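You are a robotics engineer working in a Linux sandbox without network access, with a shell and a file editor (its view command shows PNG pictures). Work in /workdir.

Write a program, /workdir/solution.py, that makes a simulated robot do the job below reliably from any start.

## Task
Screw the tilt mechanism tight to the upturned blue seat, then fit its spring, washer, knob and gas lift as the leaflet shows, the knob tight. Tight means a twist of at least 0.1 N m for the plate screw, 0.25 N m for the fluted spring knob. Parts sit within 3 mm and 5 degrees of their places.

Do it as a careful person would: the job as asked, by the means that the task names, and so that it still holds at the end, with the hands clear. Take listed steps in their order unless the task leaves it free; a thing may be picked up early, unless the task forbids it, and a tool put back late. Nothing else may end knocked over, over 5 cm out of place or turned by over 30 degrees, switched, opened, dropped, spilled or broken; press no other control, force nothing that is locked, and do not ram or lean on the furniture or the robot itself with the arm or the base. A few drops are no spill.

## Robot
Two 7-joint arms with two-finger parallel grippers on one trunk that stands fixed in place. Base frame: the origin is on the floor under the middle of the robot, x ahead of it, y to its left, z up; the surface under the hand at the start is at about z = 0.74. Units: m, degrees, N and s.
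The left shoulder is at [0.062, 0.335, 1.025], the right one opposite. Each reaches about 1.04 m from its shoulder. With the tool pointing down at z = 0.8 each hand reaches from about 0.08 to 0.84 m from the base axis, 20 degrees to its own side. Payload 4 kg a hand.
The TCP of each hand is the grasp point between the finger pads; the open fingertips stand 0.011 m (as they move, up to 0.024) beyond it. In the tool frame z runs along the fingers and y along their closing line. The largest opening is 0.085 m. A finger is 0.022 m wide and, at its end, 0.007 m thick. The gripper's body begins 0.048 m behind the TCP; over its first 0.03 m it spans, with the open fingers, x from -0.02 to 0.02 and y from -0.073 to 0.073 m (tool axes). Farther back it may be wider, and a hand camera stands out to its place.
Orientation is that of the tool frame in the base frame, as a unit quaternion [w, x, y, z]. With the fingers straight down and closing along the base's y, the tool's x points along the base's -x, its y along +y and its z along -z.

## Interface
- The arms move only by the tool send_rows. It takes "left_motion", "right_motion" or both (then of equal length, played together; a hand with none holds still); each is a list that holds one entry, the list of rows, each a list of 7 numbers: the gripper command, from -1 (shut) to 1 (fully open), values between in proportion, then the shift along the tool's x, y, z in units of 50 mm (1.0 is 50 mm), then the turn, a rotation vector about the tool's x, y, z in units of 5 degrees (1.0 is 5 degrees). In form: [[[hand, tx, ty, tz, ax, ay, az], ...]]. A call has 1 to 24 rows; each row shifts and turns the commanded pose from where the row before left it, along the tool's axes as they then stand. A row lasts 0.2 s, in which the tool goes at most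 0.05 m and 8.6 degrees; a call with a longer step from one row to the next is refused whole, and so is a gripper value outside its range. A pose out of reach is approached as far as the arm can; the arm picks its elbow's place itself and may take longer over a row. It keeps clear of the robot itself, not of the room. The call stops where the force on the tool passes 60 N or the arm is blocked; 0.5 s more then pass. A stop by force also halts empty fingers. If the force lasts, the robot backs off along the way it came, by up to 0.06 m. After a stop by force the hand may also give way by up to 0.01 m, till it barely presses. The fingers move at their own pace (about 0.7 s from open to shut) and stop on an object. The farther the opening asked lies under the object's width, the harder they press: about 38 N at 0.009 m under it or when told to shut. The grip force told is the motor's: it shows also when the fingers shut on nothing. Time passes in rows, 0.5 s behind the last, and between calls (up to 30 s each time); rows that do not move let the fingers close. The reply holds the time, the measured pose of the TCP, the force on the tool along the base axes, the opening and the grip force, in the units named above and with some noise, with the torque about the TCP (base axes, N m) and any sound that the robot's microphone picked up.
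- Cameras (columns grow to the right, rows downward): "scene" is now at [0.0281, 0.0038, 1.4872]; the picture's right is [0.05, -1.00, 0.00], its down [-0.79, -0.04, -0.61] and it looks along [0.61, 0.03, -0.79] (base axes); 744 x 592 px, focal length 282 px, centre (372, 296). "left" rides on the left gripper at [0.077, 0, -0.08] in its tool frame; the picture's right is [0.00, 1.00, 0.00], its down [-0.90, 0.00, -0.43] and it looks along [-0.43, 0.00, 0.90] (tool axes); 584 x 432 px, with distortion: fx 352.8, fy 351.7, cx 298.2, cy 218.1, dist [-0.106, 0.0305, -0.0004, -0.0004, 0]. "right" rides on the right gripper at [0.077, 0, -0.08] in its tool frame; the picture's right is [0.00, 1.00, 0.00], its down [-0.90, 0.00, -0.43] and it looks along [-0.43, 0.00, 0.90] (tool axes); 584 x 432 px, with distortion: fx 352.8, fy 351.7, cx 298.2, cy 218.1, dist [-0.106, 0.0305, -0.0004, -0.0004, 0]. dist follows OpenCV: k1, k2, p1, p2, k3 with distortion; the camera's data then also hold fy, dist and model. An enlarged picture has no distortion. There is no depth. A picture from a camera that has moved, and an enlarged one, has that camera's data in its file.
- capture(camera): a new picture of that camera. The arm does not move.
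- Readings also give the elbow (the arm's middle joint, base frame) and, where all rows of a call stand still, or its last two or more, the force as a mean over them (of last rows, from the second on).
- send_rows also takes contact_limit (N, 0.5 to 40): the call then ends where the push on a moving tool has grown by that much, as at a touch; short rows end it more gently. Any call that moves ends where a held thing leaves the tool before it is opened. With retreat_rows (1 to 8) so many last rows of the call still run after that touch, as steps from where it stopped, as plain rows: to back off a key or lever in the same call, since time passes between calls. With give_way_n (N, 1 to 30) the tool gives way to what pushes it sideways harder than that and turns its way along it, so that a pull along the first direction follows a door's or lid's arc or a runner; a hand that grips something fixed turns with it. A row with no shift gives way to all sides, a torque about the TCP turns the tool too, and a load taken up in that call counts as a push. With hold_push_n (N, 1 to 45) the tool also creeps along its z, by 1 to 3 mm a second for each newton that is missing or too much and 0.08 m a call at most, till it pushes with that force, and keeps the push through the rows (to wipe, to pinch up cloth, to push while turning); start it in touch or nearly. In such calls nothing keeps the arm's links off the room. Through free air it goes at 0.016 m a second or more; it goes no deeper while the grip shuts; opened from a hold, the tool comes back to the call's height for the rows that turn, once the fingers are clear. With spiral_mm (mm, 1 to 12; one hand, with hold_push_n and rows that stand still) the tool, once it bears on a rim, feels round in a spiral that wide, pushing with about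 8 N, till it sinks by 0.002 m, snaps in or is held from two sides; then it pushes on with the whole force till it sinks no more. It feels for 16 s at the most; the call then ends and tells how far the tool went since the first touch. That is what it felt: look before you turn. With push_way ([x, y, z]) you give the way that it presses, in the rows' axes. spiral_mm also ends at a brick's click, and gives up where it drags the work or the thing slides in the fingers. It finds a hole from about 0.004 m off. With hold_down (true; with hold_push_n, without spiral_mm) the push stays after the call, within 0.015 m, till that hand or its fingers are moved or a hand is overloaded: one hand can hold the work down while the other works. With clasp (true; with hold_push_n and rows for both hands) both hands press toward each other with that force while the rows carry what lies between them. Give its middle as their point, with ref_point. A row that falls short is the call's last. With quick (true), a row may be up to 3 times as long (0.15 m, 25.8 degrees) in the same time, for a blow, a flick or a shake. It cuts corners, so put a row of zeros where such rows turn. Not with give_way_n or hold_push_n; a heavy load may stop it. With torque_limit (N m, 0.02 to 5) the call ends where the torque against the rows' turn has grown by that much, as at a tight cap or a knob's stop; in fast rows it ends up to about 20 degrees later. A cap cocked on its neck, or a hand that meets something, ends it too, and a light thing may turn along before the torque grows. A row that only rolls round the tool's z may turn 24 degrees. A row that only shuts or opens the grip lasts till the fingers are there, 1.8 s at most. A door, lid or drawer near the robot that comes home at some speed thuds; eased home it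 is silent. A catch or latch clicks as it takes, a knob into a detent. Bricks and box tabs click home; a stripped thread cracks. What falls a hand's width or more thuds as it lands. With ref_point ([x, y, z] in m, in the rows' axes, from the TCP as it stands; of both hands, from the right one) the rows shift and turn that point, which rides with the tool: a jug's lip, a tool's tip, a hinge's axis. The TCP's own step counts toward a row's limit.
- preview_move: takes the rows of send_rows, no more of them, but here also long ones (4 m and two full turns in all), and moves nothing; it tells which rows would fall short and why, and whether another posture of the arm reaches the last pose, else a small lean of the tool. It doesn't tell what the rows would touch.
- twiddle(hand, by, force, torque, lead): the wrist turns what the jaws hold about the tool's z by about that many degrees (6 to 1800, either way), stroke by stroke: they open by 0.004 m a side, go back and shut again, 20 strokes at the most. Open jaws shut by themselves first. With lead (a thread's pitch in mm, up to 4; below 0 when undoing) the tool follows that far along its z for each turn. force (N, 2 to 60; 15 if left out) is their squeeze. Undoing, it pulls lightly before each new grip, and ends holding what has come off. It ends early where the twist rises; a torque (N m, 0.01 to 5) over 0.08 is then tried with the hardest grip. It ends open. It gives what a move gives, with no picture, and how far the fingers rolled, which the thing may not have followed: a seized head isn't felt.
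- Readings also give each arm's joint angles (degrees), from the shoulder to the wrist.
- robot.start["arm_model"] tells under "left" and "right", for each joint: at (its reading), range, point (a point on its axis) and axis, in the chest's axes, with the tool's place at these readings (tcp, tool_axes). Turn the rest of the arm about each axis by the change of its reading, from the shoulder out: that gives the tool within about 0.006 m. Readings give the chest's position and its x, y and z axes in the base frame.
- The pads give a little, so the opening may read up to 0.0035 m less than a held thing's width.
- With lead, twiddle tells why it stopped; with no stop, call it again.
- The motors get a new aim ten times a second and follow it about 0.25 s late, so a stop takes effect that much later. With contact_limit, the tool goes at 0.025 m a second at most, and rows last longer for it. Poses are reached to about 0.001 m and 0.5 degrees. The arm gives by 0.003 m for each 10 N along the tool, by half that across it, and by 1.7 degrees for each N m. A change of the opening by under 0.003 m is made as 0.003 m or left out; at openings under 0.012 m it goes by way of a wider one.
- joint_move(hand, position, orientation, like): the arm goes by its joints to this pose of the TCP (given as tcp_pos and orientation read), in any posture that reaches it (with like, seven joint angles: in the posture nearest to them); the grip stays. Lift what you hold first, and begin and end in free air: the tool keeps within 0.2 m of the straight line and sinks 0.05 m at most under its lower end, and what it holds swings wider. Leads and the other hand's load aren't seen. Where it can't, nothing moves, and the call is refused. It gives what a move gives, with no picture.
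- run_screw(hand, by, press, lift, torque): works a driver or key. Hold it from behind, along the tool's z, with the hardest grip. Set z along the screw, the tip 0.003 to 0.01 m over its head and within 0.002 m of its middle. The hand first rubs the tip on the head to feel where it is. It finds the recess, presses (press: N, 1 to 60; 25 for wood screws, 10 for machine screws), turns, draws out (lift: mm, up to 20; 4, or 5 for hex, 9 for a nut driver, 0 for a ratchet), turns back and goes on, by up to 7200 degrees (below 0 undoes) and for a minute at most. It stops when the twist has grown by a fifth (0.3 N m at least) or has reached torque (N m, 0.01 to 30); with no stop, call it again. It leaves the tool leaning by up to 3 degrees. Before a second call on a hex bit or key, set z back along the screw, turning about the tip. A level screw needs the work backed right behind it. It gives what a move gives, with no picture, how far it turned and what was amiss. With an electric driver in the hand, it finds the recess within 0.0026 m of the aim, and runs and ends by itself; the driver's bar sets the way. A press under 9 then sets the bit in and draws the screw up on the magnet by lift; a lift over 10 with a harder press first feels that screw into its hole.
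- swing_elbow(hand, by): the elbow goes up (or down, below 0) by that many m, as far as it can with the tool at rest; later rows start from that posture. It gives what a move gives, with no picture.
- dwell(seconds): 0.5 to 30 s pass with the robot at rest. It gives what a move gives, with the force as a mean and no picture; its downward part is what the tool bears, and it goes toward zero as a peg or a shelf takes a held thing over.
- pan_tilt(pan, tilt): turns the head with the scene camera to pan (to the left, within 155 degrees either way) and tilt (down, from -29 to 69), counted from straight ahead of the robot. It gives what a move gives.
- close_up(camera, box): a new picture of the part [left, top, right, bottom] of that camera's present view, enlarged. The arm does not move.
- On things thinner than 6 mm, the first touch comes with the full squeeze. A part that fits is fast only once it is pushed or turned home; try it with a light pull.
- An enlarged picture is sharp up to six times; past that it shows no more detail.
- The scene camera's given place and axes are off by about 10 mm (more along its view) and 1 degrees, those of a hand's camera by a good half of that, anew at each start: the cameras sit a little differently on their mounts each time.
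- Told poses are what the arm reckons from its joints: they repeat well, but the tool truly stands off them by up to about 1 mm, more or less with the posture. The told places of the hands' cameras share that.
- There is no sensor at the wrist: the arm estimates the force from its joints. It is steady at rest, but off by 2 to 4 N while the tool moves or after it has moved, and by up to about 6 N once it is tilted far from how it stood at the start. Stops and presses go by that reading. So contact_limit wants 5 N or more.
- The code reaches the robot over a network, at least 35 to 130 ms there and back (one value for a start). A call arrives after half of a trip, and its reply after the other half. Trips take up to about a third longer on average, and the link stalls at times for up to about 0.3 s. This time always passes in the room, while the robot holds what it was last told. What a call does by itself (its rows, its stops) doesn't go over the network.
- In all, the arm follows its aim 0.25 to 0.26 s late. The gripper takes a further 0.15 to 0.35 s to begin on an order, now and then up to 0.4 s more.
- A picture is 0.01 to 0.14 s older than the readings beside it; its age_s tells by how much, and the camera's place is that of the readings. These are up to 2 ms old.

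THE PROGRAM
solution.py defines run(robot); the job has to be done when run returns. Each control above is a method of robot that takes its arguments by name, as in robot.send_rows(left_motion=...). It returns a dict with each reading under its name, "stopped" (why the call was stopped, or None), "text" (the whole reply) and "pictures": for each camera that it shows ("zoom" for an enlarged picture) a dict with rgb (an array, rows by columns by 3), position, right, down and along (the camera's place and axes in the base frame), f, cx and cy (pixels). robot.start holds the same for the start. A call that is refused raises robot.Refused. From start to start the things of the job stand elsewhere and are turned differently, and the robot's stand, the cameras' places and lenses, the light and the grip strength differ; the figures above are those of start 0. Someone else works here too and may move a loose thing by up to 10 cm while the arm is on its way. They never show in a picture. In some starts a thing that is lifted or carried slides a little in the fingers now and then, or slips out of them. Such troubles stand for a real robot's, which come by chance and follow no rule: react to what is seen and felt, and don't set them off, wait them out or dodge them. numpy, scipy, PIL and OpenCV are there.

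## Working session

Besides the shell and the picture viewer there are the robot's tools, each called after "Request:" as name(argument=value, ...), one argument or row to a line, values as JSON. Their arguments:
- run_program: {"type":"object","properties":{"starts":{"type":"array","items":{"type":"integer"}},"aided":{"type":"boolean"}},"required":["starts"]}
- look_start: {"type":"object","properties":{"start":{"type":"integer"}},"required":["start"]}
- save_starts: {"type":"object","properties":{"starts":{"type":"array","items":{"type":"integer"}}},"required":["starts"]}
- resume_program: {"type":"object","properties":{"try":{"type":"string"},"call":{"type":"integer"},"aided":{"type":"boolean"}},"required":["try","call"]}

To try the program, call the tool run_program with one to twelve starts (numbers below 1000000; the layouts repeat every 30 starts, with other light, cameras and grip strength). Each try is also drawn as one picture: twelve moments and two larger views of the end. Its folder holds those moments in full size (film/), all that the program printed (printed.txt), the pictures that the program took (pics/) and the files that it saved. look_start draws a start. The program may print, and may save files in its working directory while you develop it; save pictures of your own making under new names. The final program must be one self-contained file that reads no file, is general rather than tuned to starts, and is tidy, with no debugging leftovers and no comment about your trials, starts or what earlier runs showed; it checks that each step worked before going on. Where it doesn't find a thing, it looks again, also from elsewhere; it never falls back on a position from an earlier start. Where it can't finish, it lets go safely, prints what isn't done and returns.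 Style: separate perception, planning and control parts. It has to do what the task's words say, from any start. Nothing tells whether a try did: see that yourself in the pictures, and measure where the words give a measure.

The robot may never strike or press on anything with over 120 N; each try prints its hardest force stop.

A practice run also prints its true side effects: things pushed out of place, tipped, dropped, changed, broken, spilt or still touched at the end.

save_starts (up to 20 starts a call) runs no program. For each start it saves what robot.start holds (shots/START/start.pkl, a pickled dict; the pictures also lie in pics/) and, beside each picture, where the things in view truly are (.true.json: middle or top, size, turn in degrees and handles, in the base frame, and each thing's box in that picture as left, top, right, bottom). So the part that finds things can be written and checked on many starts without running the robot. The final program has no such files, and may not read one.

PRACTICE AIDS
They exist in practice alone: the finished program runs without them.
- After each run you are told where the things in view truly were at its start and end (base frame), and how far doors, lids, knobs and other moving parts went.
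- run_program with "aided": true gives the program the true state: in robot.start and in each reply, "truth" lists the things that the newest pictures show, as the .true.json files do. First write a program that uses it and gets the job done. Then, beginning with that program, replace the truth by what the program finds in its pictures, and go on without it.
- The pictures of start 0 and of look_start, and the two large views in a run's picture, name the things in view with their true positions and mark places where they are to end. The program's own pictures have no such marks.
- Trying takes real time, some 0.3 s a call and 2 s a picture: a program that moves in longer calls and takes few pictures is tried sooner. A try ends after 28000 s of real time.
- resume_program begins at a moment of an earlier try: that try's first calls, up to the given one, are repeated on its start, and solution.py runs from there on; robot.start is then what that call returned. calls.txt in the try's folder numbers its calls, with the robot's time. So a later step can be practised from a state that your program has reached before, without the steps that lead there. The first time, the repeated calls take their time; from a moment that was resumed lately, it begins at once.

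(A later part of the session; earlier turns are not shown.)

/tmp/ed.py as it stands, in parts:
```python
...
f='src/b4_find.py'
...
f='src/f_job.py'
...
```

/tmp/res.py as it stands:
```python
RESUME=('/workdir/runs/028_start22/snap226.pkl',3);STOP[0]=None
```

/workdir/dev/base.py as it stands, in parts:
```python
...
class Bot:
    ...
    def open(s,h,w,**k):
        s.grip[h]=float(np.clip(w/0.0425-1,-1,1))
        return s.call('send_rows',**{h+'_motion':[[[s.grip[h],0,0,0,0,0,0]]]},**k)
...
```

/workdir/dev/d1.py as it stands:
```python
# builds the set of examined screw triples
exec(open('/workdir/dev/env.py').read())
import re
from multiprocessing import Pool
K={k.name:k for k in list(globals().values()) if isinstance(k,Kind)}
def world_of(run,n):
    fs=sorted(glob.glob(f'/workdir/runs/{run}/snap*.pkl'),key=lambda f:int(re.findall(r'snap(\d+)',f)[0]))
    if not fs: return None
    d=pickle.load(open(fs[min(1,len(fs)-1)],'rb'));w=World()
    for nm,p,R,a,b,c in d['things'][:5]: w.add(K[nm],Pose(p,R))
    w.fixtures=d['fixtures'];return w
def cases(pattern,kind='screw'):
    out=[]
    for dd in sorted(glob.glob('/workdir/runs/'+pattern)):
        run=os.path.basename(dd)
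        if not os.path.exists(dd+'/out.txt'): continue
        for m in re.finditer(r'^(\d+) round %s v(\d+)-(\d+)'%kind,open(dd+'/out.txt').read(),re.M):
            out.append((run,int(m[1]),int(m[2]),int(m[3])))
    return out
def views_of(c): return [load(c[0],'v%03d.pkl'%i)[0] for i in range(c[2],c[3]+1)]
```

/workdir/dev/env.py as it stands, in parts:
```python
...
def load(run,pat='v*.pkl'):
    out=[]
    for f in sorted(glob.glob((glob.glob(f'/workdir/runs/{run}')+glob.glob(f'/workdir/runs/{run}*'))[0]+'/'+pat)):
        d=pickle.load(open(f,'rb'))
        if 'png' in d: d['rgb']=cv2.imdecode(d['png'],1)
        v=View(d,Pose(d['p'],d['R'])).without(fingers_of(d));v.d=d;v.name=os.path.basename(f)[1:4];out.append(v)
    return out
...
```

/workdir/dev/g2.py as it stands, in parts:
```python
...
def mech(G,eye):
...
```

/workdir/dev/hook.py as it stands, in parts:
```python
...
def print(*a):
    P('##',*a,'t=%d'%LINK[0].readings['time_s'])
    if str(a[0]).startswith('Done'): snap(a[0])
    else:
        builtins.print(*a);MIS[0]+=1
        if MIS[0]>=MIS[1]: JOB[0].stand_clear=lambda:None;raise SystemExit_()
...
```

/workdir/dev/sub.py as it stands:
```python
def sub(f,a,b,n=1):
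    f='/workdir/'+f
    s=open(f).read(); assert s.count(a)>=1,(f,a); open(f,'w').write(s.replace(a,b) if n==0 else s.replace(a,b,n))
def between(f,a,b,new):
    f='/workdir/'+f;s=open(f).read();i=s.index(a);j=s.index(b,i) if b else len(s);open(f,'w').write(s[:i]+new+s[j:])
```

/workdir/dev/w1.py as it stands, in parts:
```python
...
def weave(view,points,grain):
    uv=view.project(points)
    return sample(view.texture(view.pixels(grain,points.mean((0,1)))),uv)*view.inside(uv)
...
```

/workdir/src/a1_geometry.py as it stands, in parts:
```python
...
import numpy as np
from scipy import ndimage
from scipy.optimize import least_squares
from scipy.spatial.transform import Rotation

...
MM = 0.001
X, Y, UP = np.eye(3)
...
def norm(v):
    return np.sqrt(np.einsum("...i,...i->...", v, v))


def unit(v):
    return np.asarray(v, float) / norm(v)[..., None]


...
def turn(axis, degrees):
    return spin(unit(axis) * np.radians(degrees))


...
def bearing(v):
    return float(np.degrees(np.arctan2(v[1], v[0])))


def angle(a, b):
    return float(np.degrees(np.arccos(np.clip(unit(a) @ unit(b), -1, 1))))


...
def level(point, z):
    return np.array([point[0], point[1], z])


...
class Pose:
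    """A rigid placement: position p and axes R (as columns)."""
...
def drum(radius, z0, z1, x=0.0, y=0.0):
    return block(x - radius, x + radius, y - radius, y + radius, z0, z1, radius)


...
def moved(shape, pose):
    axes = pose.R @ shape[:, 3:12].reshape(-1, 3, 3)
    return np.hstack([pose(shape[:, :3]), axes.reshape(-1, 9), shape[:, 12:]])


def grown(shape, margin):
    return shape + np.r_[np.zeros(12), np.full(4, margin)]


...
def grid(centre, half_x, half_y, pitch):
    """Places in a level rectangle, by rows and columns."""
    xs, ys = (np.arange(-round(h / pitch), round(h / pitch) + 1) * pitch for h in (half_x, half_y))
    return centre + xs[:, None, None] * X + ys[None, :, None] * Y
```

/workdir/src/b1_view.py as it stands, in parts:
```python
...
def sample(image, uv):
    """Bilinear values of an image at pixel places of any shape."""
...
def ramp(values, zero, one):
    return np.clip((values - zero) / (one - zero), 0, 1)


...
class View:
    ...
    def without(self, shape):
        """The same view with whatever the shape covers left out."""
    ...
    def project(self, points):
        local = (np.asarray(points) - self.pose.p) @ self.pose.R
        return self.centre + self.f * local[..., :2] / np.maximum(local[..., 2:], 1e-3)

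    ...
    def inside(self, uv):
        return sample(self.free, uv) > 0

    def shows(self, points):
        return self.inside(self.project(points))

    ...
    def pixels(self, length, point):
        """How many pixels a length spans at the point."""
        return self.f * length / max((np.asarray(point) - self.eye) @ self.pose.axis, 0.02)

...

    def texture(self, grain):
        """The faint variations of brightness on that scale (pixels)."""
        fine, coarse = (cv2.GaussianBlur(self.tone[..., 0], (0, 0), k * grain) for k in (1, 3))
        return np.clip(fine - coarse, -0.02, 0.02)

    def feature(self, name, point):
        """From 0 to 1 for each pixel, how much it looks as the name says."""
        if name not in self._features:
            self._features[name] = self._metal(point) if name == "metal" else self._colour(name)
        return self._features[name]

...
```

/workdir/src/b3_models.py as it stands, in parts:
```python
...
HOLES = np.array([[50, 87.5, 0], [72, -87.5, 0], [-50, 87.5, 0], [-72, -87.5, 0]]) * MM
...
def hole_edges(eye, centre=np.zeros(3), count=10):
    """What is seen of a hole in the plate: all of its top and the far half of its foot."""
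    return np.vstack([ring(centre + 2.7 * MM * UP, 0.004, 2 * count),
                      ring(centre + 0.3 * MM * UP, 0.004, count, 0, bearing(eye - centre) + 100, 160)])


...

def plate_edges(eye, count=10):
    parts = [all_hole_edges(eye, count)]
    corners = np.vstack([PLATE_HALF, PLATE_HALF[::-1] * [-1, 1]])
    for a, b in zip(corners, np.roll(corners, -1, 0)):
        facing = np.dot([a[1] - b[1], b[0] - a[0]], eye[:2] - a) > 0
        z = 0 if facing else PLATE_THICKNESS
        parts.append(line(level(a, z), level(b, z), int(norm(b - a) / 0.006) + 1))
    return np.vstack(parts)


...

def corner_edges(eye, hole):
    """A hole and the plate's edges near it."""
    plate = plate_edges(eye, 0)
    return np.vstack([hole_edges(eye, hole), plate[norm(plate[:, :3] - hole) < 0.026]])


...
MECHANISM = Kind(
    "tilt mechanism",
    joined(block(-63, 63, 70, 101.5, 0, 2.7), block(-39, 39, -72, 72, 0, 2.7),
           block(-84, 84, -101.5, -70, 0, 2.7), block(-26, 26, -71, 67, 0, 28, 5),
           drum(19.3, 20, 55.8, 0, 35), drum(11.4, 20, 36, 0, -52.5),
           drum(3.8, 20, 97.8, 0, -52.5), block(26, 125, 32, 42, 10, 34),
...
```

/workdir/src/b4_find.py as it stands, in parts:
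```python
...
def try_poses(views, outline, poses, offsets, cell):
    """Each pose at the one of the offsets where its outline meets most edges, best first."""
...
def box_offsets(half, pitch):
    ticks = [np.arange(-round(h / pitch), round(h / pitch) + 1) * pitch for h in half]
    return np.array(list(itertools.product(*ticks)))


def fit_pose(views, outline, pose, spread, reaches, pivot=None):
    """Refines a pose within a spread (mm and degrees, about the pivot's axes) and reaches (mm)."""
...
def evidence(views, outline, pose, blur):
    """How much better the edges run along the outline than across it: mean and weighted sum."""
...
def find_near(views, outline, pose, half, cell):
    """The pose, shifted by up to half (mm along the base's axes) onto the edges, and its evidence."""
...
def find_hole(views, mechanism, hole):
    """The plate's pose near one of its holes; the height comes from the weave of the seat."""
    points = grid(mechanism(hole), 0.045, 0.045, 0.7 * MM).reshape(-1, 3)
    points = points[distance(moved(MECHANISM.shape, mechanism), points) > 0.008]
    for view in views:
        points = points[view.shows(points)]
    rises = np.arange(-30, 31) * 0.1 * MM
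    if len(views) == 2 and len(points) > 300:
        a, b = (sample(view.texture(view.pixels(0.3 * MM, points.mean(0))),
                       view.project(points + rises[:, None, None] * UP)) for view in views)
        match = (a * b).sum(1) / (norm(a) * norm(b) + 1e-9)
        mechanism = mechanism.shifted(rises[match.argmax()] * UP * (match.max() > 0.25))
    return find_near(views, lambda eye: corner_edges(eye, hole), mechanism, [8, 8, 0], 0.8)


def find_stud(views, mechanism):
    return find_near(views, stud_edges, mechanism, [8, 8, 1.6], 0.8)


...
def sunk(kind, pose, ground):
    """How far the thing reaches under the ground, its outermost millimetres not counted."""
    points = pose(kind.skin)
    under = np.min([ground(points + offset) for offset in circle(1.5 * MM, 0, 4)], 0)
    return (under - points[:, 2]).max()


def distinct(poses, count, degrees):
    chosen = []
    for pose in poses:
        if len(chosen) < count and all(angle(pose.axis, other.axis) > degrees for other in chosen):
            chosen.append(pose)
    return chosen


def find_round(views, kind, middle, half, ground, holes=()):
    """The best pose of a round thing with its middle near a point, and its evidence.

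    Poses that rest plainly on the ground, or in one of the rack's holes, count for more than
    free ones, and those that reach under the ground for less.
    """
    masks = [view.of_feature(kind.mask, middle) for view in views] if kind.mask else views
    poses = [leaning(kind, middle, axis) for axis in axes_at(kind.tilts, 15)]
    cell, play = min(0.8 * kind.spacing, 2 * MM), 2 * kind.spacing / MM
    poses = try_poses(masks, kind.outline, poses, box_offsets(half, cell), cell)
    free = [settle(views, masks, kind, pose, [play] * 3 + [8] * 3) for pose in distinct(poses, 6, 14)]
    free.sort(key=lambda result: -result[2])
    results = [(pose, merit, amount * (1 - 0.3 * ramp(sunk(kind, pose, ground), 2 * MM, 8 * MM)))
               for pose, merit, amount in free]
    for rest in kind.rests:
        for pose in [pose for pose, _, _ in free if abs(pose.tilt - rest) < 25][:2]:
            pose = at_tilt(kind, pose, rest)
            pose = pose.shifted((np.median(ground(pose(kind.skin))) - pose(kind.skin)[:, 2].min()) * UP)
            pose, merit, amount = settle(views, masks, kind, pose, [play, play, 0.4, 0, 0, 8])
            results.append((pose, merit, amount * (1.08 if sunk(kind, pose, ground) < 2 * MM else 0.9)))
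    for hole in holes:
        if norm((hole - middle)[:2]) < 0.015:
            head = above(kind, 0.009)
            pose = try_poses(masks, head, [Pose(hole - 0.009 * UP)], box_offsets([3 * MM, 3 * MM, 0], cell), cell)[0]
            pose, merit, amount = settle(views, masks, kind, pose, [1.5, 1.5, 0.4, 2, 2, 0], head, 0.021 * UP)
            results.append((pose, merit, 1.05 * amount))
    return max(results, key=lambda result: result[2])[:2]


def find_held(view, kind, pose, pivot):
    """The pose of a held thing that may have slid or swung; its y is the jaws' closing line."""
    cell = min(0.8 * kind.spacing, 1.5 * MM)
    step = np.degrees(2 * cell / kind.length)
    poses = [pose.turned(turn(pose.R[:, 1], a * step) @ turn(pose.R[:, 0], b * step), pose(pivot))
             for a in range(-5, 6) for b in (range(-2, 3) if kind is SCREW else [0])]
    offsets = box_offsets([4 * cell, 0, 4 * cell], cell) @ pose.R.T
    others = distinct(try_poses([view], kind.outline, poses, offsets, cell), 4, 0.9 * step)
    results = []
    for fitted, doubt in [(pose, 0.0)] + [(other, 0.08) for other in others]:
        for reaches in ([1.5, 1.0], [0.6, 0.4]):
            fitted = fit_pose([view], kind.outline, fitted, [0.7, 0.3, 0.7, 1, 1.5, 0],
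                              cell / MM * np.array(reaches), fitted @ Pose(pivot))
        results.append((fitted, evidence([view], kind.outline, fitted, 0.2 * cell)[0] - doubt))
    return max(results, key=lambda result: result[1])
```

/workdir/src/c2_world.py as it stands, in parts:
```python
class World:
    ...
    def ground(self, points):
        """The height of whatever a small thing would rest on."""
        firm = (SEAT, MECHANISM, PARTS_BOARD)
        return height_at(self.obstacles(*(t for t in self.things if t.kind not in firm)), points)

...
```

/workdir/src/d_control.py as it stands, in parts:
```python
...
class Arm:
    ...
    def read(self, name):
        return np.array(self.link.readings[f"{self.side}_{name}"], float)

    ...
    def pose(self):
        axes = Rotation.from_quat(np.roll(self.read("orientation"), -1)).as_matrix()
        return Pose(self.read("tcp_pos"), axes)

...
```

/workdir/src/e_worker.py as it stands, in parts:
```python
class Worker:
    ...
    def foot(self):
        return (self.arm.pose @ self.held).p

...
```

View /workdir/pics/s.png

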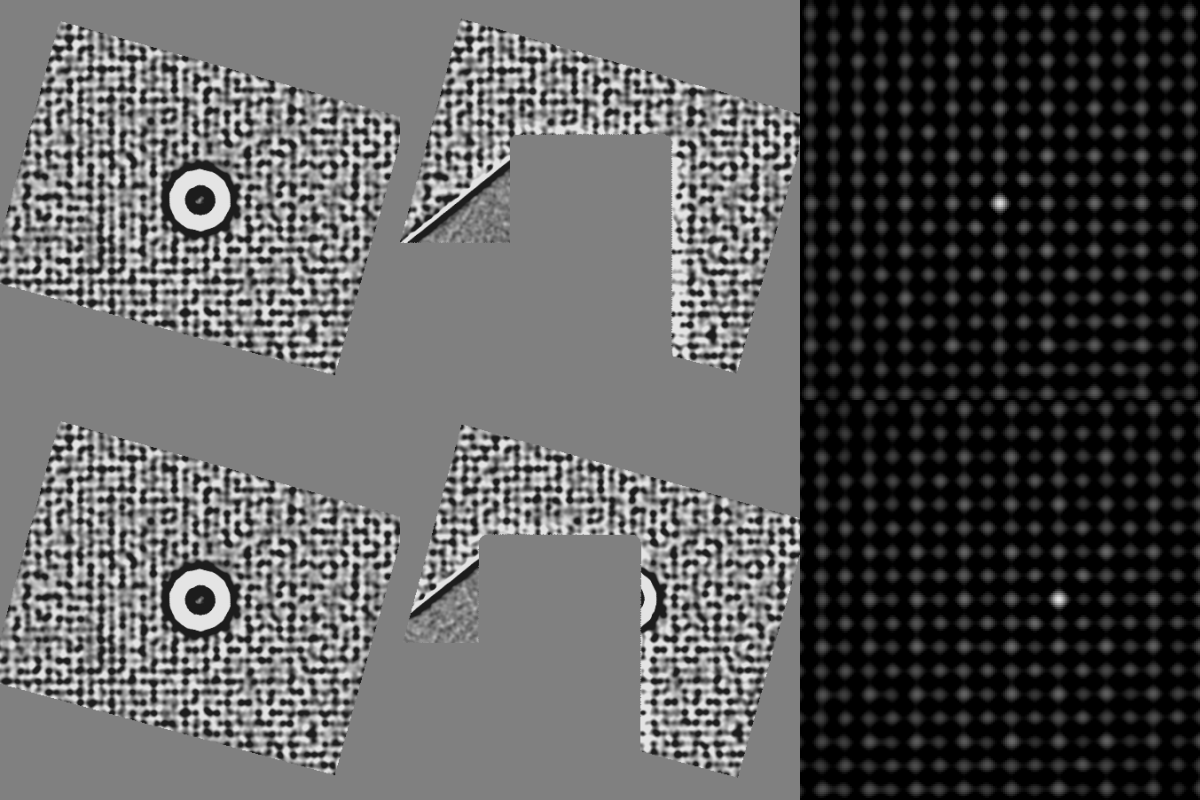

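```bash
cd /workdir && grep -h -B2 -A2 "refused" runs/033_start*/out.txt | cut -c1-260 | head -40; grep -A45 "Done: tightening" runs/033_start20/out.txt | cut -c1-200 | head -60
```

```text
521  near pick v93-93 [0.2 -0.4 -0.2] q 0.65
527  took screw op [10.5] off [-0.7 0.0 0.1] F [ 3.  -0.3  1. ]
533   refused joint_move was refused: it found no way there; nothing moved
533 ## Mishap: joint_move was refused: it found no way there; nothing moved. t=641
543   lower to [738.4] foot [543.5 -534.3 741.5] F [ 1.5 -0.7  2.4]
554 round screw v94-96 [532.2 -535.2 742.8] from [-0.5 -0.7 2.7] q 0.42 err [-0.8 -0.2 -1.2] tilt 81/81
--
561  near pick v97-97 [0.4 0.7 -0.5] q 0.39
567  took screw op [10.5] off [0.6 0.1 0.7] F [ 2.3 -0.1  0.6]
573   refused joint_move was refused: it found no way there; nothing moved
573 ## Mishap: joint_move was refused: it found no way there; nothing moved. t=685
584   lower to [738.8] foot [545.4 -533.1 741.7] F [3.1 0.4 5.8]
595 round screw v98-100 [532.6 -534.4 743.1] from [1.0 -0.2 2.4] q 0.43 err [-0.4 -0.4 -0.9] tilt 81/81
--
465  near pick v94-94 [-3.0 3.1 -0.6] q 0.57
465 ## Mishap: the screw is not where it was. t=499
471   refused joint_move was refused: it found no way there; nothing moved
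480 round screw v95-97 [526.9 -179.9 752.8] from [0.0 -0.0 1.2] q 0.48 err [-0.1 0.1 -0.2] tilt 81/81
480 plan right screw [526.9 -179.9 752.8] final cost 3.8 46 -35 w [11.0]
--
346  near pick v63-63 [2.1 2.1 -1.0] q 0.42
353  took screw op [10.5] off [0.4 0.7 -0.2] F [-2.   2.1  5.8]
359   refused joint_move was refused: it found no way there; nothing moved
359 ## Mishap: joint_move was refused: it found no way there; nothing moved. t=411
361   joint_move right
369   lower to [737.9] foot [544.2 -519.8 741.4] F [ 0.   2.1 11.2]
--
1081  near take_standing v156-156 [-2.9 2.7 -0.4] q 0.79
1088  took gas lift op [49.3] off [0.3 -0.7 -0.3] F [-1.  -3.5  0.4]
1093   refused joint_move was refused: it found no way there; nothing moved
1093 ## Mishap: joint_move was refused: it found no way there; nothing moved. t=1466
1103   lower to [745.3] foot [751.0 245.1 748.5] F [-3.2 -3.   0.1]
1112 level gas lift v157-158 [753.5 243.2 748.5] -44.7 q 0.72 err [0.5 0.2 -0.0] tilt 0/0
1118  near take_standing v159-159 [-1.1 0.5 -0.5] q 0.80
1123  took gas lift op [49.3] off [-0.5 0.8 0.9] F [-1.1 -3.9  0.6]
1128   refused joint_move was refused: it found no way there; nothing moved
1128 ## Mishap: joint_move was refused: it found no way there; nothing moved. t=1505
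1136   lower to [745.9] foot [752.5 242.5 749.0] F [-0.6 -3.5  0.7]
1143   joint_move left
--
1065 ## Done: tightening the knob. t=1431
1076 level gas lift v154-155 [753.8 243.6 749.0] -0.0 q 0.73 err [0.8 0.6 0.5] tilt 0/0
1081  near take_standing v156-156 [-2.9 2.7 -0.4] q 0.79
1088  took gas lift op [49.3] off [0.3 -0.7 -0.3] F [-1.  -3.5  0.4]
1093   refused joint_move was refused: it found no way there; nothing moved
1093 ## Mishap: joint_move was refused: it found no way there; nothing moved. t=1466
1103   lower to [745.3] foot [751.0 245.1 748.5] F [-3.2 -3.   0.1]
1112 level gas lift v157-158 [753.5 243.2 748.5] -44.7 q 0.72 err [0.5 0.2 -0.0] tilt 0/0
1118  near take_standing v159-159 [-1.1 0.5 -0.5] q 0.80
1123  took gas lift op [49.3] off [-0.5 0.8 0.9] F [-1.1 -3.9  0.6]
1128   refused joint_move was refused: it found no way there; nothing moved
1128 ## Mishap: joint_move was refused: it found no way there; nothing moved. t=1505
1136   lower to [745.9] foot [752.5 242.5 749.0] F [-0.6 -3.5  0.7]
1143   joint_move left
1149 level gas lift v160-161 [746.9 241.5 749.0] -59.4 q 0.57 err [-5.1 -0.5 0.5] tilt 0/0
1154  near take_standing v162-162 [5.1 1.0 -1.0] q 0.81
1160  took gas lift op [49.3] off [-0.0 -0.1 -0.6] F [-0.9 -4.1 -0.6]
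1164   joint_move left
1167  near: no views
1171   refused joint_move was refused: it found no way there; nothing moved
1171 ## Mishap: joint_move was refused: it found no way there; nothing moved. t=1563
1173   refused joint_move was refused: it found no way there; nothing moved
1176   lower to [740.0] foot [650.0 125.0 793.4] F [-0.7 -3.7 -2.4]
1182   joint_move left
1189  flat v163-164 [0.9 -0.1 0.0] -0.64 q 0.83
1194   joint_move left
1199 level gas lift v165-166 [711.5 120.5 793.4] 0.0 q 0.28 err [61.5 -4.5 -1.1] tilt 0/0
1205 level gas lift v167-168 [703.8 119.9 793.4] 0.0 q 0.44 err [53.8 -5.1 -1.1] tilt 0/0
1211 level gas lift v169-170 [651.1 124.5 793.4] 0.0 q 0.72 err [1.1 -0.5 -1.1] tilt 0/0
1218 level gas lift v171-172 [697.7 120.7 793.4] 0.0 q 0.45 err [47.7 -4.3 -1.1] tilt 0/0
1223   joint_move left
1227  near take_standing v173-173 [-4.7 5.1 -0.3] q 0.20
1227 ## Mishap: the gas lift is not where it was. t=1637
1232   joint_move left
1237 level gas lift v174-175 [650.2 125.0 793.4] 0.0 q 0.70 err [0.2 -0.0 -1.1] tilt 0/0
1242   joint_move left
1246  near take_standing v176-176 [-0.8 0.7 0.3] q 0.80
1252  took gas lift op [49.6] off [0.1 0.3 -0.5] F [-3.1 -2.2  0.4]
1256   refused joint_move was refused: it found no way there; nothing moved
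1256 ## Mishap: joint_move was refused: it found no way there; nothing moved. t=1676
1266   lower to [790.3] foot [650.0 124.0 793.3] F [-2.  -2.3 -4.1]
1268 ## Gave up: joint_move was refused: it found no way there; nothing moved. Not done: fitting the gas lift. t=1692
```

```bash
cd /workdir && cat dev/dry.py | head -120; cat dev/dryall.sh; cat dev/res.sh
```

```text
# kinematic dry run: usage dry.py start [-v]
import os;os.environ['OMP_NUM_THREADS']=os.environ['OPENBLAS_NUM_THREADS']='1'
import pickle,sys,glob,json,time,traceback,builtins
for _f in sorted(glob.glob('/workdir/src/[a-z]*.py')): exec(compile(open(_f).read(),_f,'exec'))
cv2.setNumThreads(1);np.set_printoptions(precision=3,suppress=True,linewidth=170)
S=int(sys.argv[1]);VERB='-v' in sys.argv;REAL='-r' in sys.argv
ST=pickle.load(open(f'/workdir/shots/{S}/start.pkl','rb'))
def layout(s):
    f=f'/workdir/dev/lay_{s}.pkl'
    if os.path.exists(f): return pickle.load(open(f,'rb'))
    T={}
    if os.path.exists(f'/workdir/runs/022_start{s}'): T=pickle.load(open(f'/workdir/runs/022_start{s}/truth.pkl','rb'))
    else:
        J=json.load(open(f'/workdir/shots/{s}/pics/000_scene.true.json'));J=J if isinstance(J,list) else J['things']
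        for t in J: T.setdefault(t['name'],[]).append(t)
    seat=np.array(T['blue task seat'][0]['centre'])
    def g(n,off,z,d):
        if n not in T: return Pose(level(seat+[*d,0],z))
        t=T[n][0];R=turn(UP,wrap(t['yaw']+90));return Pose(level(np.array(t['centre'])+R@np.array(off),z),R)
    L=[(SEAT,g('blue task seat',[0,0,0],.795,0)),(MECHANISM,g('small tilt mechanism',[-.04,0,0],.749,(-.08,.333))),(GAS_LIFT,g('short gas lift',[0,0,0],.749,(.105,.28))),(PARTS_BOARD,g('knob board',[0,0,0],.749,(-.07,-.325))),(DRIVER,g('electric cross screwdriver',[0,0,0],.746,(.109,-.282)))]
    w=World()
    for k,p in L: w.add(k,p)
    K={k.name:k for k in(SCREW,SPRING,WASHER,KNOB)}
    if os.path.exists(f'/workdir/dev/cache_{s}.pkl'): L+=[(K[n],Pose(p,R)) for n,p,R in pickle.load(open(f'/workdir/dev/cache_{s}.pkl','rb'))]
    else:
        rng=np.random.default_rng(s)
        for kind,name in((KNOB,'fluted spring knob'),(SPRING,'tilt spring'),(WASHER,'spring washer'),(SCREW,'plate screw')):
            for t in T.get(name,[]):
                P=[leaning(kind,np.array(t['centre']),turn(UP,a)@turn(Y,t['tilt'])@UP) for a in rng.uniform(0,360,60)]
                d=np.array([distance(w.obstacles(),p(kind.skin)).min() for p in P])
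                p=P[int(np.argmax(np.minimum(d,-0.0005)))];L.append((kind,p));w.add(kind,p)
    L=[(k.name,p.p,p.R) for k,p in L];pickle.dump(L,open(f,'wb'));return L
KINDS={k.name:k for k in list(globals().values()) if isinstance(k,Kind)}
TRUE=[Thing(KINDS[n],Pose(p,R)) for n,p,R in layout(S)]
def nearest_true(kind,p): return min([t for t in TRUE if t.kind is kind],key=lambda t:norm(t.middle-p))
class Fake:
    class Refused(Exception): pass
    def __init__(s):
        s.start={k:v for k,v in ST.items()};s.t=0;s.n=0;s.pics=0;s.jm=0
        ch=Pose(ST['chest position'],np.array(ST['chest axes']).T)
        s.K={h:Kinematics(ST['arm_model'][h],ch) for h in('left','right')};s.q={h:np.radians(ST[h+'_joint angles'])[None] for h in s.K}
        s.op={h:0.085 for h in s.K};s.hold={h:None for h in s.K};s.torque=0;s.strokes=0
        s.pose={h:Pose(*[x[0] for x in s.K[h].forward(s.q[h])[:2]]) for h in s.K}
    def reply(s,stopped=None,text=''):
        s.n+=1;o=dict(ST,stopped=stopped,text=text,time_s=s.t)
        for h,p in s.pose.items():
            o.update({h+'_tcp_pos':p.p.tolist(),h+'_orientation':np.roll(Rotation.from_matrix(p.R).as_quat(),1).tolist(),h+'_opening':s.op[h],h+'_joint angles':np.degrees(s.q[h][0]).tolist(),h+'_wrist_torque':[0,0,s.torque],h+'_contact_force':[0,0,0]})
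        return o
    def steps(s,k):
        h='left' if 'left_motion' in k else 'right';rows=k[h+'_motion'][0];assert 0<len(rows)<=24
        return h,rows,[Pose(np.array(r[1:4])*.05,spin(np.radians(np.array(r[4:])*5))) for r in rows]
    def follow(s,h,q,P):
        K=s.K[h]
        for pose in list(between(P,.03,6))[1:]:
            for it in range(25):
                near=np.minimum(q-K.low,K.high-q)[0];q,e=K.step(q,pose.p,pose.R[None],freedom=np.where(near<.05,.02,1)*(JOINT_FREEDOM if it<3 else 1));q=np.clip(q,K.low,K.high)
                if e[0]<3e-4: break
            if e[0]>3e-3: return q,False
        return q,True
    def preview_move(s,**k):
        h,rows,st=s.steps(k);P=[s.pose[h]];s.n+=1
        for x in st: P.append(P[-1]@x)
        return dict(text='ok' if s.follow(h,s.q[h],P)[1] else 'would fall short')
    def send_rows(s,**k):
        h,rows,st=s.steps(k);s.t+=0.5;stopped=None
        for r,x in zip(rows,st):
            assert norm(x.p)<=0.0501 and np.degrees(norm(rotvec(x.R)))<=8.6 or norm(x.p)<1e-4,('row too long',r)
            if 'torque_limit' in k and s.torque: break
            s.t+=0.2;want=(r[0]+1)/2*.085;H=s.hold[h]
            if H and want>H[2]+.001:
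                if H[0].kind is KNOB and H[0].pose.p[2]>.86: s.torque=0
                s.hold[h]=H=None
            if not H and want<s.op[h]-.002:
                t=min(TRUE[1:3]+TRUE[4:],key=lambda t:distance(t.shape,s.pose[h](np.array([[a,0,b] for a in(-.008,0,.008) for b in(0,.01,.018)]))).min())
                loc=s.pose[h].inverse()(t.pose(skin(t.kind.shape,.002 if t.kind.radius<.05 else .005)));pr=pad_rear(max(want,t.kind.width))
                loc=loc[(np.abs(loc[:,0])<.011)&(loc[:,2]>pr)&(loc[:,2]<pr+PAD_LENGTH)&(np.abs(loc[:,1])<s.op[h]/2+.001)]
                if len(loc):
                    wd=0.058 if t.kind is MECHANISM else np.ptp(loc[:,1])
                    if wd>want: s.hold[h]=H=(t,s.pose[h].inverse()@t.pose,wd)
                    if t.kind is KNOB and t.pose.p[2]>.86: s.strokes+=1;s.torque=1.0*(s.strokes>3)
            s.op[h]=H[2] if H else want
            new=s.pose[h]@x;q,c=s.follow(h,s.q[h],[s.pose[h],new])
            if not c: builtins.print('  !! short',h,new.p,np.degrees(q));break
            if H and 'contact_limit' in k and new.p[2]<s.pose[h].p[2]:
                t=H[0];p=new@H[1];w=World();w.things=[u for u in TRUE if u is not t];m=TRUE[1].pose;rest=None
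                low=p(t.kind.skin);low=low[low[:,2].argmin()]
                rest={MECHANISM:height_at(TRUE[0].shape,p.p)+.0003,DRIVER:.746 if p.p[1]<TRUE[0].pose.p[1]-.2 else .80,GAS_LIFT:.823}.get(t.kind)
                if rest is None: rest=.795+ON_STUD[t.kind] if t.kind in ON_STUD and norm((p.p-m(STUD_TOP))[:2])<.004 else .783 if t.kind is SCREW and norm((m(HOLES)-p.p)[:,:2]).min()<.003 else w.ground(low)
                if low[2]<rest: new=new.shifted((rest-low[2])*UP);stopped='touch'
            s.q[h],s.pose[h]=q,new
            if H: H[0].pose=new@H[1]
            if stopped: break
        if 'hold_push_n' in k and H and H[0].kind is DRIVER: nearest_true(SCREW,H[0].pose.p).tight=1
        if 'torque_limit' in k and s.torque: stopped='torque'
        return s.reply(stopped,'heard: click' if 'hold_push_n' in k else '')
    def joint_move(s,hand,position,orientation,like):
        s.q[hand]=np.radians(like)[None];s.pose[hand]=Pose(position,Rotation.from_quat(np.roll(orientation,-1)).as_matrix());s.t+=5;s.jm+=1
        if s.hold[hand]: s.hold[hand][0].pose=s.pose[hand]@s.hold[hand][1]
        return s.reply()
    def dwell(s,seconds): s.t+=seconds;return s.reply()
    def pic(s,camera):
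        if camera=='scene': return ST['pictures']['scene']
        c=s.pose[camera]@MOUNT
        return dict(rgb=NOISE,position=c.p,right=c.R[:,0],down=c.R[:,1],along=c.R[:,2],f=352.*NOISE.shape[1]/584,cx=NOISE.shape[1]/2,cy=NOISE.shape[0]/2)
    def capture(s,camera): s.pics+=1;return dict(s.reply(),pictures={camera:s.pic(camera)})
    def close_up(s,camera,box): s.pics+=1;s.n+=1;return dict(pictures={'zoom':s.pic(camera)},text='')
NOISE=np.random.default_rng(0).integers(60,90,(432,584,3) if REAL else (22,30,3)).astype(np.uint8)
G=globals();robot=Fake()
def stub(name,f):
    real=G[name]
    def g(*a,**k):
        if REAL: real(*a,**k)
        return f(*a,**k)
    G[name]=g
exec(open('/workdir/dev/dry_stubs.py').read())
def print(*a):
    if VERB or not str(a[0]).startswith('Done'): builtins.print(S,*a,'[t=%d n=%d cpu=%d]'%(robot.t,robot.n,time.process_time()),flush=True)
_pf=plan_fitting
def plan_fitting(*a):
    r=_pf(*a)
#!/bin/bash
cd /workdir; rm -f /tmp/dry/*; L=${@:-0 1 2 3 4 5 6 7 8 9 10 11 12 13 15 16 17 18 19 20 21 22 23 24 25 26 27 28 29}
echo $L | tr ' ' '\n' | xargs -P2 -I{} sh -c 'timeout 200 python3 dev/dry.py {} -v > /tmp/dry/{}.txt 2>&1'
cd /tmp/dry; for f in $(ls | sort -n); do grep -v "Done\|plan \|^  File\|^    [a-z~^]" $f | cut -c1-150 | awk '!s[substr($0,1,40)]++' | head -4; done
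#!/bin/bash
# usage: res.sh RUNDIRGLOB CALL STEP [STOP]
cd /workdir; f=$(ls -d /workdir/runs/$1*/snap$2.pkl)
echo "RESUME=('$f',$3);STOP[0]=${4:-None}" > /tmp/res.py; ./build.sh dev/hook.py /tmp/res.py
```

```bash
cd /workdir && mkdir -p old/v033 && cp src/*.py old/v033/ && cat > /tmp/e1.py <<'E'
exec(open('/workdir/dev/sub.py').read())
sub('src/a1_geometry.py','from scipy import ndimage\nfrom scipy.optimize import least_squares\n','from scipy import ndimage, signal\n')
sub('src/b1_view.py','''    def texture(self, grain):
        """The faint variations of brightness on that scale (pixels)."""
        fine, coarse = (cv2.GaussianBlur(self.tone[..., 0], (0, 0), k * grain) for k in (1, 3))
        return np.clip(fine - coarse, -0.02, 0.02)
''','''    def weave(self, points):
        """The faint variations of brightness, as of cloth, at the points; nought out of view."""
        grain = self.pixels(0.3 * MM, points.reshape(-1, 3).mean(0))
        fine, coarse = (cv2.GaussianBlur(self.tone[..., 0], (0, 0), k * grain) for k in (1, 3))
        uv = self.project(points)
        return sample(np.clip(fine - coarse, -0.02, 0.02), uv) * self.inside(uv)
''')
sub('src/b4_find.py','''        a, b = (sample(view.texture(view.pixels(0.3 * MM, points.mean(0))),
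                       view.project(points + rises[:, None, None] * UP)) for view in views)
''','''        a, b = (view.weave(points + rises[:, None, None] * UP) for view in views)
''')
sub('src/b4_find.py','def find_stud(','''def find_weave(bare_views, bare_seat, views, mechanism):
    """The seat's pose under the mechanism, from how its weave lay round the near holes, or None."""
    pitch, reach, bores = 0.2 * MM, 100, []

    def overlap(a, b):
        middle = tuple(slice(n // 2 - reach, n // 2 + reach + 1) for n in a.shape)
        return signal.correlate(b, a, "same", "fft")[middle]

    for bare, view, hole in zip(bare_views, views, HOLES[2:]):
        patch = grid(hole, 0.045, 0.045, pitch)
        old = bare.weave(bare_seat(patch)).astype(float)
        new = view.without(grown(moved(MECHANISM.shape, mechanism), 2 * MM)).weave(mechanism(patch))
        power = overlap(old ** 2, 1.0 * (new != 0)) * overlap(1.0 * (old != 0), new ** 2)
        match = overlap(old, new) / np.sqrt(np.maximum(power, 0.1 * power.max() + 1e-9))
        if match.max() < 0.56:
            return None
        shift = pitch * (np.array(np.unravel_index(match.argmax(), match.shape)) - reach)
        bores.append(mechanism(hole + level(shift, 0)))
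    axes = turn(UP, bearing(bores[0] - bores[1]) - bearing(HOLES[2] - HOLES[3]))
    return Pose(np.mean(bores, 0) - axes @ HOLES[2:].mean(0), axes)


def find_corner(views, mechanism, hole):
    """The plate's pose near a hole that has a screw in it."""
    head = moved(drum(7.5, 3, 14), Pose(mechanism(hole)))
    return find_near([view.without(head) for view in views],
                     lambda eye: corner_edges(eye, hole, False), mechanism, [8, 8, 2.4], 0.8)


def find_stud(''')
sub('src/b3_models.py','''def corner_edges(eye, hole):
    """A hole and the plate's edges near it."""
    plate = plate_edges(eye, 0)
    return np.vstack([hole_edges(eye, hole), plate[norm(plate[:, :3] - hole) < 0.026]])
''','''def corner_edges(eye, hole, empty=True):
    """The plate's edges near a hole, and the hole itself if it is empty."""
    plate = plate_edges(eye, 0, 0.006 if empty else 0.002)
    return np.vstack([hole_edges(eye, hole, 10 * empty), plate[norm(plate[:, :3] - hole) < 0.026]])
''')
sub('src/b3_models.py','def plate_edges(eye, count=10):','def plate_edges(eye, count=10, spacing=0.006):')
sub('src/b3_models.py','int(norm(b - a) / 0.006) + 1','int(norm(b - a) / spacing) + 1')
sub('src/b4_find.py','def distinct(','''def credit(views, kind, pose, ground):
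    """From 0 to 1, whether a thing that has a mask stands out of the ground and fills it."""
    if not kind.mask:
        return 1.0
    points = pose(np.linspace(0.08, 0.92, 11)[:, None] * kind.length * UP)
    points = points[points[:, 2] > ground(points)]
    values = [sample(view.feature(kind.mask, pose.p), view.project(points[view.shows(points)]))
              for view in views if len(points) and view.shows(points).any()]
    filled = sum(map(np.sum, values)) / max(sum(map(len, values)), 3 * len(views))
    return ramp(filled, 0.7, 0.95) * ramp(sunk(kind, pose, ground), 0.016, 0.011)


def distinct(''')
sub('src/b4_find.py','''    return max(results, key=lambda result: result[2])[:2]
''','''    shares = [credit(views, kind, pose, ground) for pose, _, _ in results]
    best = int(np.argmax([share * amount for share, (_, _, amount) in zip(shares, results)]))
    return results[best][0], shares[best] * results[best][1]
''')
between('src/b4_find.py','    offsets = box_offsets([4 * cell, 0, 4 * cell], cell) @ pose.R.T',None,'''    slide = unit(np.cross(pose.R[:, 1], pose(pivot) - view.eye))
    offsets = np.arange(-6, 7)[:, None] * cell * slide
    others = distinct(try_poses([view], kind.outline, poses, offsets, cell), 4, 0.9 * step)
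    doubts = [0.0] + [0.06 + 0.004 * angle(other.axis, pose.axis) for other in others]
    results = []
    for fitted, doubt in zip([pose, *others], doubts):
        for reaches in ([1.5, 1.0], [0.6, 0.4]):
            fitted = fit_pose([view], kind.outline, fitted, [0.18, 0.08, 0.18, 0.25, 0.4, 0],
                              cell / MM * np.array(reaches), fitted @ Pose(pivot))
        results.append((fitted, evidence([view], kind.outline, fitted, 0.2 * cell)[0] - doubt))
    return max(results, key=lambda result: result[1])
''')
E
python3 /tmp/e1.py; grep -n least_squares src/*.py; cat dev/d2.py
cat > dev/w2.py <<'E'
exec(open('/workdir/dev/d1.py').read())
cv2.setNumThreads(1)
for dd in sorted(glob.glob('/workdir/runs/033*')):
    run=os.path.basename(dd);txt=open(dd+'/out.txt').read();F={f[0]:f for f in pickle.load(open(dd+'/fits.pkl','rb'))}
    for m in re.finditer(r'near screw_height v(\d+)-(\d+) .*\n\d+ screw (\d)',txt):
        V=[load(run,'v%03d.pkl'%i)[0] for i in range(int(m[1]),int(m[2])+1)];hole=HOLES[int(m[3])]
        g=Pose(*F[int(m[1])][2]);ms=re.findall(r'measure tilt mechanism v\d+ \[(.*?)\] (\S+)',txt[:m.start()])[-1]
        R=turn(UP,float(ms[1]));mech=Pose(g.p-R@(hole-0.012*UP),R)
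        plate,q=find_corner(V,mech,hole);foot=Pose(plate(hole-0.012*UP));pose,q2=find_near(V,head_edges,foot,[8,8,9],0.9)
        T=[t for t in V[0].d['truth'] if t['name']=='plate screw'];t=min(T,key=lambda t:norm(t['centre']-foot.p)) if T else None
        print(run[9:],m[1],m[3],V[0].d['tag'][:12],'plate',((plate.p-mech.p)*1e3).round(1),'%.2f'%q,'head',((pose.p-foot.p)*1e3).round(1),'%.2f'%q2,t and (round(t['centre'][2]*1e3),t['tilt']))
E
python3 dev/w2.py
```

```text
exec(open('/workdir/dev/d1.py').read())
cv2.setNumThreads(1)
def one(c):
    V=views_of(c);w=world_of(c[0],c[1]) or world_of('031_start22',0)
    point=V[0].d['point'];holes=w.all(PARTS_BOARD)[0].pose(RACK_HOLES)
    pose,q=find_round(V,SCREW,point,[0.008,0.008,0.012],w.ground,holes)
    T=[t for v in V for t in v.d['truth'] or [] if t['name']=='plate screw']
    t=min(T,key=lambda t:norm(pose(SCREW.middle)-t['centre'])) if T else None
    return c,pose.p,pose.R,q,t,point
if __name__=='__main__':
    C=cases('033*')
    with Pool(2) as p: R=p.map(one,C,1)
    pickle.dump(R,open('/workdir/dev/screws.pkl','wb'))
0 78 3 r place_scre plate [-0.8 -1.7 -1.5] 0.90 head [-0.   0.3  0.1] 0.77 (795, 0)
0 114 0 r place_scre plate [-1.1  0.7 -1.3] 0.84 head [  3.   -8.5 -10.9] 0.54 (802, 37)
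0 126 1 r place_scre plate [ 3.4 -0.3 -3.5] 0.79 head [1.8 4.6 4.5] 0.78 (797, 3)
0 141 2 r place_scre plate [ 0.7  1.2 -0.7] 0.88 head [1.5 0.9 0.1] 0.76 (795, 0)
0 151 0 r glimpse plate [ 6.5  3.  -1.8] 0.45 head [-7.8 -7.3 -3.9] 0.32 (802, 34)
0 155 0 r glimpse plate [ 7.8  3.4 -2.6] 0.44 head [-7.2 -7.1 -4.8] 0.30 (802, 34)
0 159 0 r glimpse plate [ 7.9  3.8 -3. ] 0.45 head [-4.4  0.6  8.3] 0.32 (802, 34)
0 163 0 r glimpse plate [ 4.6  3.  -0.7] 0.46 head [-7.9 -8.2 -3.4] 0.42 (802, 34)
0 167 0 r glimpse plate [-1.1  0.4  4.1] 0.65 head [-5.8 -5.8 -5.6] 0.40 (802, 34)
0 171 0 r glimpse plate [ 4.9  3.  -1.1] 0.44 head [-8.3 -9.1 -4.9] 0.38 (802, 34)
0 175 0 r glimpse plate [ 7.   3.2 -2.2] 0.42 head [ 7.1  0.1 -1.3] 0.28 (802, 34)
0 179 0 r glimpse plate [ 9.   3.7 -2.5] 0.49 head [ 8.2 -1.4 -5.1] 0.32 (802, 34)
0 183 0 r glimpse plate [ 8.6  3.2 -3.6] 0.41 head [-8.  -6.7 -4.2] 0.28 (802, 34)
13 105 3 r place_scre plate [1.  0.7 0. ] 0.73 head [-0.4 -2.  -6.3] 0.33 (800, 90)
13 134 3 r place_scre plate [-1.3  1.5  0.6] 0.81 head [ -7.5  -7.5 -10. ] 0.19 (801, 77)
20 47 3 r place_scre plate [ 1.3  0.1 -0.6] 0.91 head [ 0.3 -0.2  0.2] 0.77 (795, 0)
20 57 0 r place_scre plate [2.7 2.  1.8] 0.77 head [-2.1 -1.3 -1.9] 0.75 (795, 0)
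20 74 1 r place_scre plate [ 3.3 -0.3 -2.2] 0.87 head [-1.8  0.2  2.3] 0.80 (795, 0)
20 87 2 r place_scre plate [ 0.2  0.8 -0.1] 0.89 head [ 0.4 -0.2 -0.1] 0.78 (795, 0)
20 92 0 r glimpse plate [ 5.1  2.9 -2.1] 0.48 head [-4.7 -2.2  2.9] 0.77 (795, 0)
20 95 0 r glimpse plate [ 1.5  1.1 -0.3] 0.77 head [ 0.1 -0.6 -4.8] 0.73 (790, 0)
20 98 0 r glimpse plate [-2.1  1.7  3. ] 0.63 head [ 3.1 -1.1 -7.8] 0.70 (790, 0)
20 101 0 r glimpse plate [-1.3  2.   2. ] 0.66 head [ 0.5 -1.5 -5. ] 0.74 (790, 0)
20 103 3 r glimpse plate [1.3 0.6 0.8] 0.81 head [-0.  -0.4  0.4] 0.76 (795, 0)
20 106 3 r glimpse plate [1.3 0.6 0.5] 0.81 head [ 0.6 -0.3 -5. ] 0.74 (790, 0)
20 108 1 r glimpse plate [ 1.8  0.7 -0.4] 0.79 head [ 0.4 -0.1  0.6] 0.78 (795, 0)
20 113 1 r glimpse plate [1.3 0.1 0. ] 0.74 head [ 0.4 -0.1 -4.7] 0.75 (790, 0)
20 115 2 r glimpse plate [-1.2  1.1  2.6] 0.67 head [ 2.2 -1.2 -2.1] 0.74 (795, 0)
20 118 2 r glimpse plate [ 3.   2.4 -2. ] 0.71 head [-2.7 -2.4  0.8] 0.72 (793, 0)
20 121 2 r glimpse plate [-2.6  0.6  3.6] 0.80 head [ 4.4 -0.8 -9.1] 0.72 (790, 0)
20 126 2 r glimpse plate [ 4.5  2.5 -3.6] 0.66 head [-3.8 -2.7 -0.8] 0.70 (790, 0)
20 129 2 r glimpse plate [0.9 1.5 0.1] 0.75 head [ 0.1 -1.6 -4.8] 0.70 (790, 0)
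22 73 3 r place_scre plate [1.1 0.2 0. ] 0.91 head [-0.3  0.   0. ] 0.76 (795, 0)
22 79 0 l place_scre plate [ 2.1  1.5 -4.1] 0.71 head [-2.  -1.1  3.3] 0.75 (795, 0)
22 85 1 r place_scre plate [ 3.1  0.  -1.4] 0.88 head [-1.9 -0.1  2.3] 0.78 (795, 0)
22 99 2 l place_scre plate [0.1 0.8 0.3] 0.89 head [ 0.1 -0.4 -0.1] 0.75 (795, 0)
25 65 3 r place_scre plate [-0.2 -0.9  1.3] 0.86 head [ 0.4 -0.3 -0.2] 0.78 (795, 0)
25 75 0 l place_scre plate [ 2.   1.  -3.3] 0.74 head [-2.  -0.9  4.2] 0.78 (795, 0)
25 96 1 r place_scre plate [ 2.  -0.9  0.5] 0.78 head [ 5.7  7.3 -9.2] 0.28 (801, 76)
25 105 1 l place_scre plate [ 2.6 -0.   1.1] 0.75 head [-1.5  0.4 -0.7] 0.76 (795, 0)
25 127 2 l place_scre plate [-0.5 -1.3  0.9] 0.85 head [1. 1. 0.] 0.77 (795, 0)
25 132 0 r glimpse plate [ 1.   0.2 -1.5] 0.76 head [-0.8 -0.6  2.2] 0.77 (795, 0)
25 135 0 r glimpse plate [-0.1 -1.6  0.6] 0.81 head [ 0.2  1.1 -4.7] 0.74 (790, 0)
25 137 3 r glimpse plate [ 0.9 -1.8  0.3] 0.74 head [0.2 0.9 0. ] 0.75 (795, 0)
25 140 3 r glimpse plate [-0.  -1.9  1. ] 0.79 head [ 1.   0.9 -5.7] 0.74 (790, 0)
25 142 1 r glimpse plate [ 1.3 -1.8 -1. ] 0.64 head [-0.8  1.3  1.7] 0.76 (795, 0)
25 145 1 r glimpse plate [ 0.6 -1.7 -0.2] 0.60 head [-0.1  1.2 -4.2] 0.74 (790, 0)
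25 147 2 r glimpse plate [ 1.9 -0.9 -1.8] 0.83 head [-2.  -0.   3.1] 0.72 (795, 0)
25 150 2 r glimpse plate [ 3.5 -0.9 -1.5] 0.76 head [-3.2  0.2 -2.8] 0.71 (790, 0)
3 87 3 r place_scre plate [-0.   0.4 -0.6] 0.89 head [ 0.4 -0.7  0.2] 0.76 (795, 0)
3 93 0 l place_scre plate [-1.7  1.1 -1.5] 0.76 head [-0.4 -0.5 -0.2] 0.73 (795, 0)
9 88 3 r place_scre plate [0.  0.1 0.2] 0.86 head [ 0.4 -0.3  0. ] 0.77 (795, 0)
9 98 0 l place_scre plate [ 2.1  2.1 -6.7] 0.77 head [-2.3 -1.6  6. ] 0.78 (795, 0)
9 108 1 r place_scre plate [1.7 0.3 1. ] 0.87 head [-1.3  0.  -0.2] 0.79 (795, 0)
```

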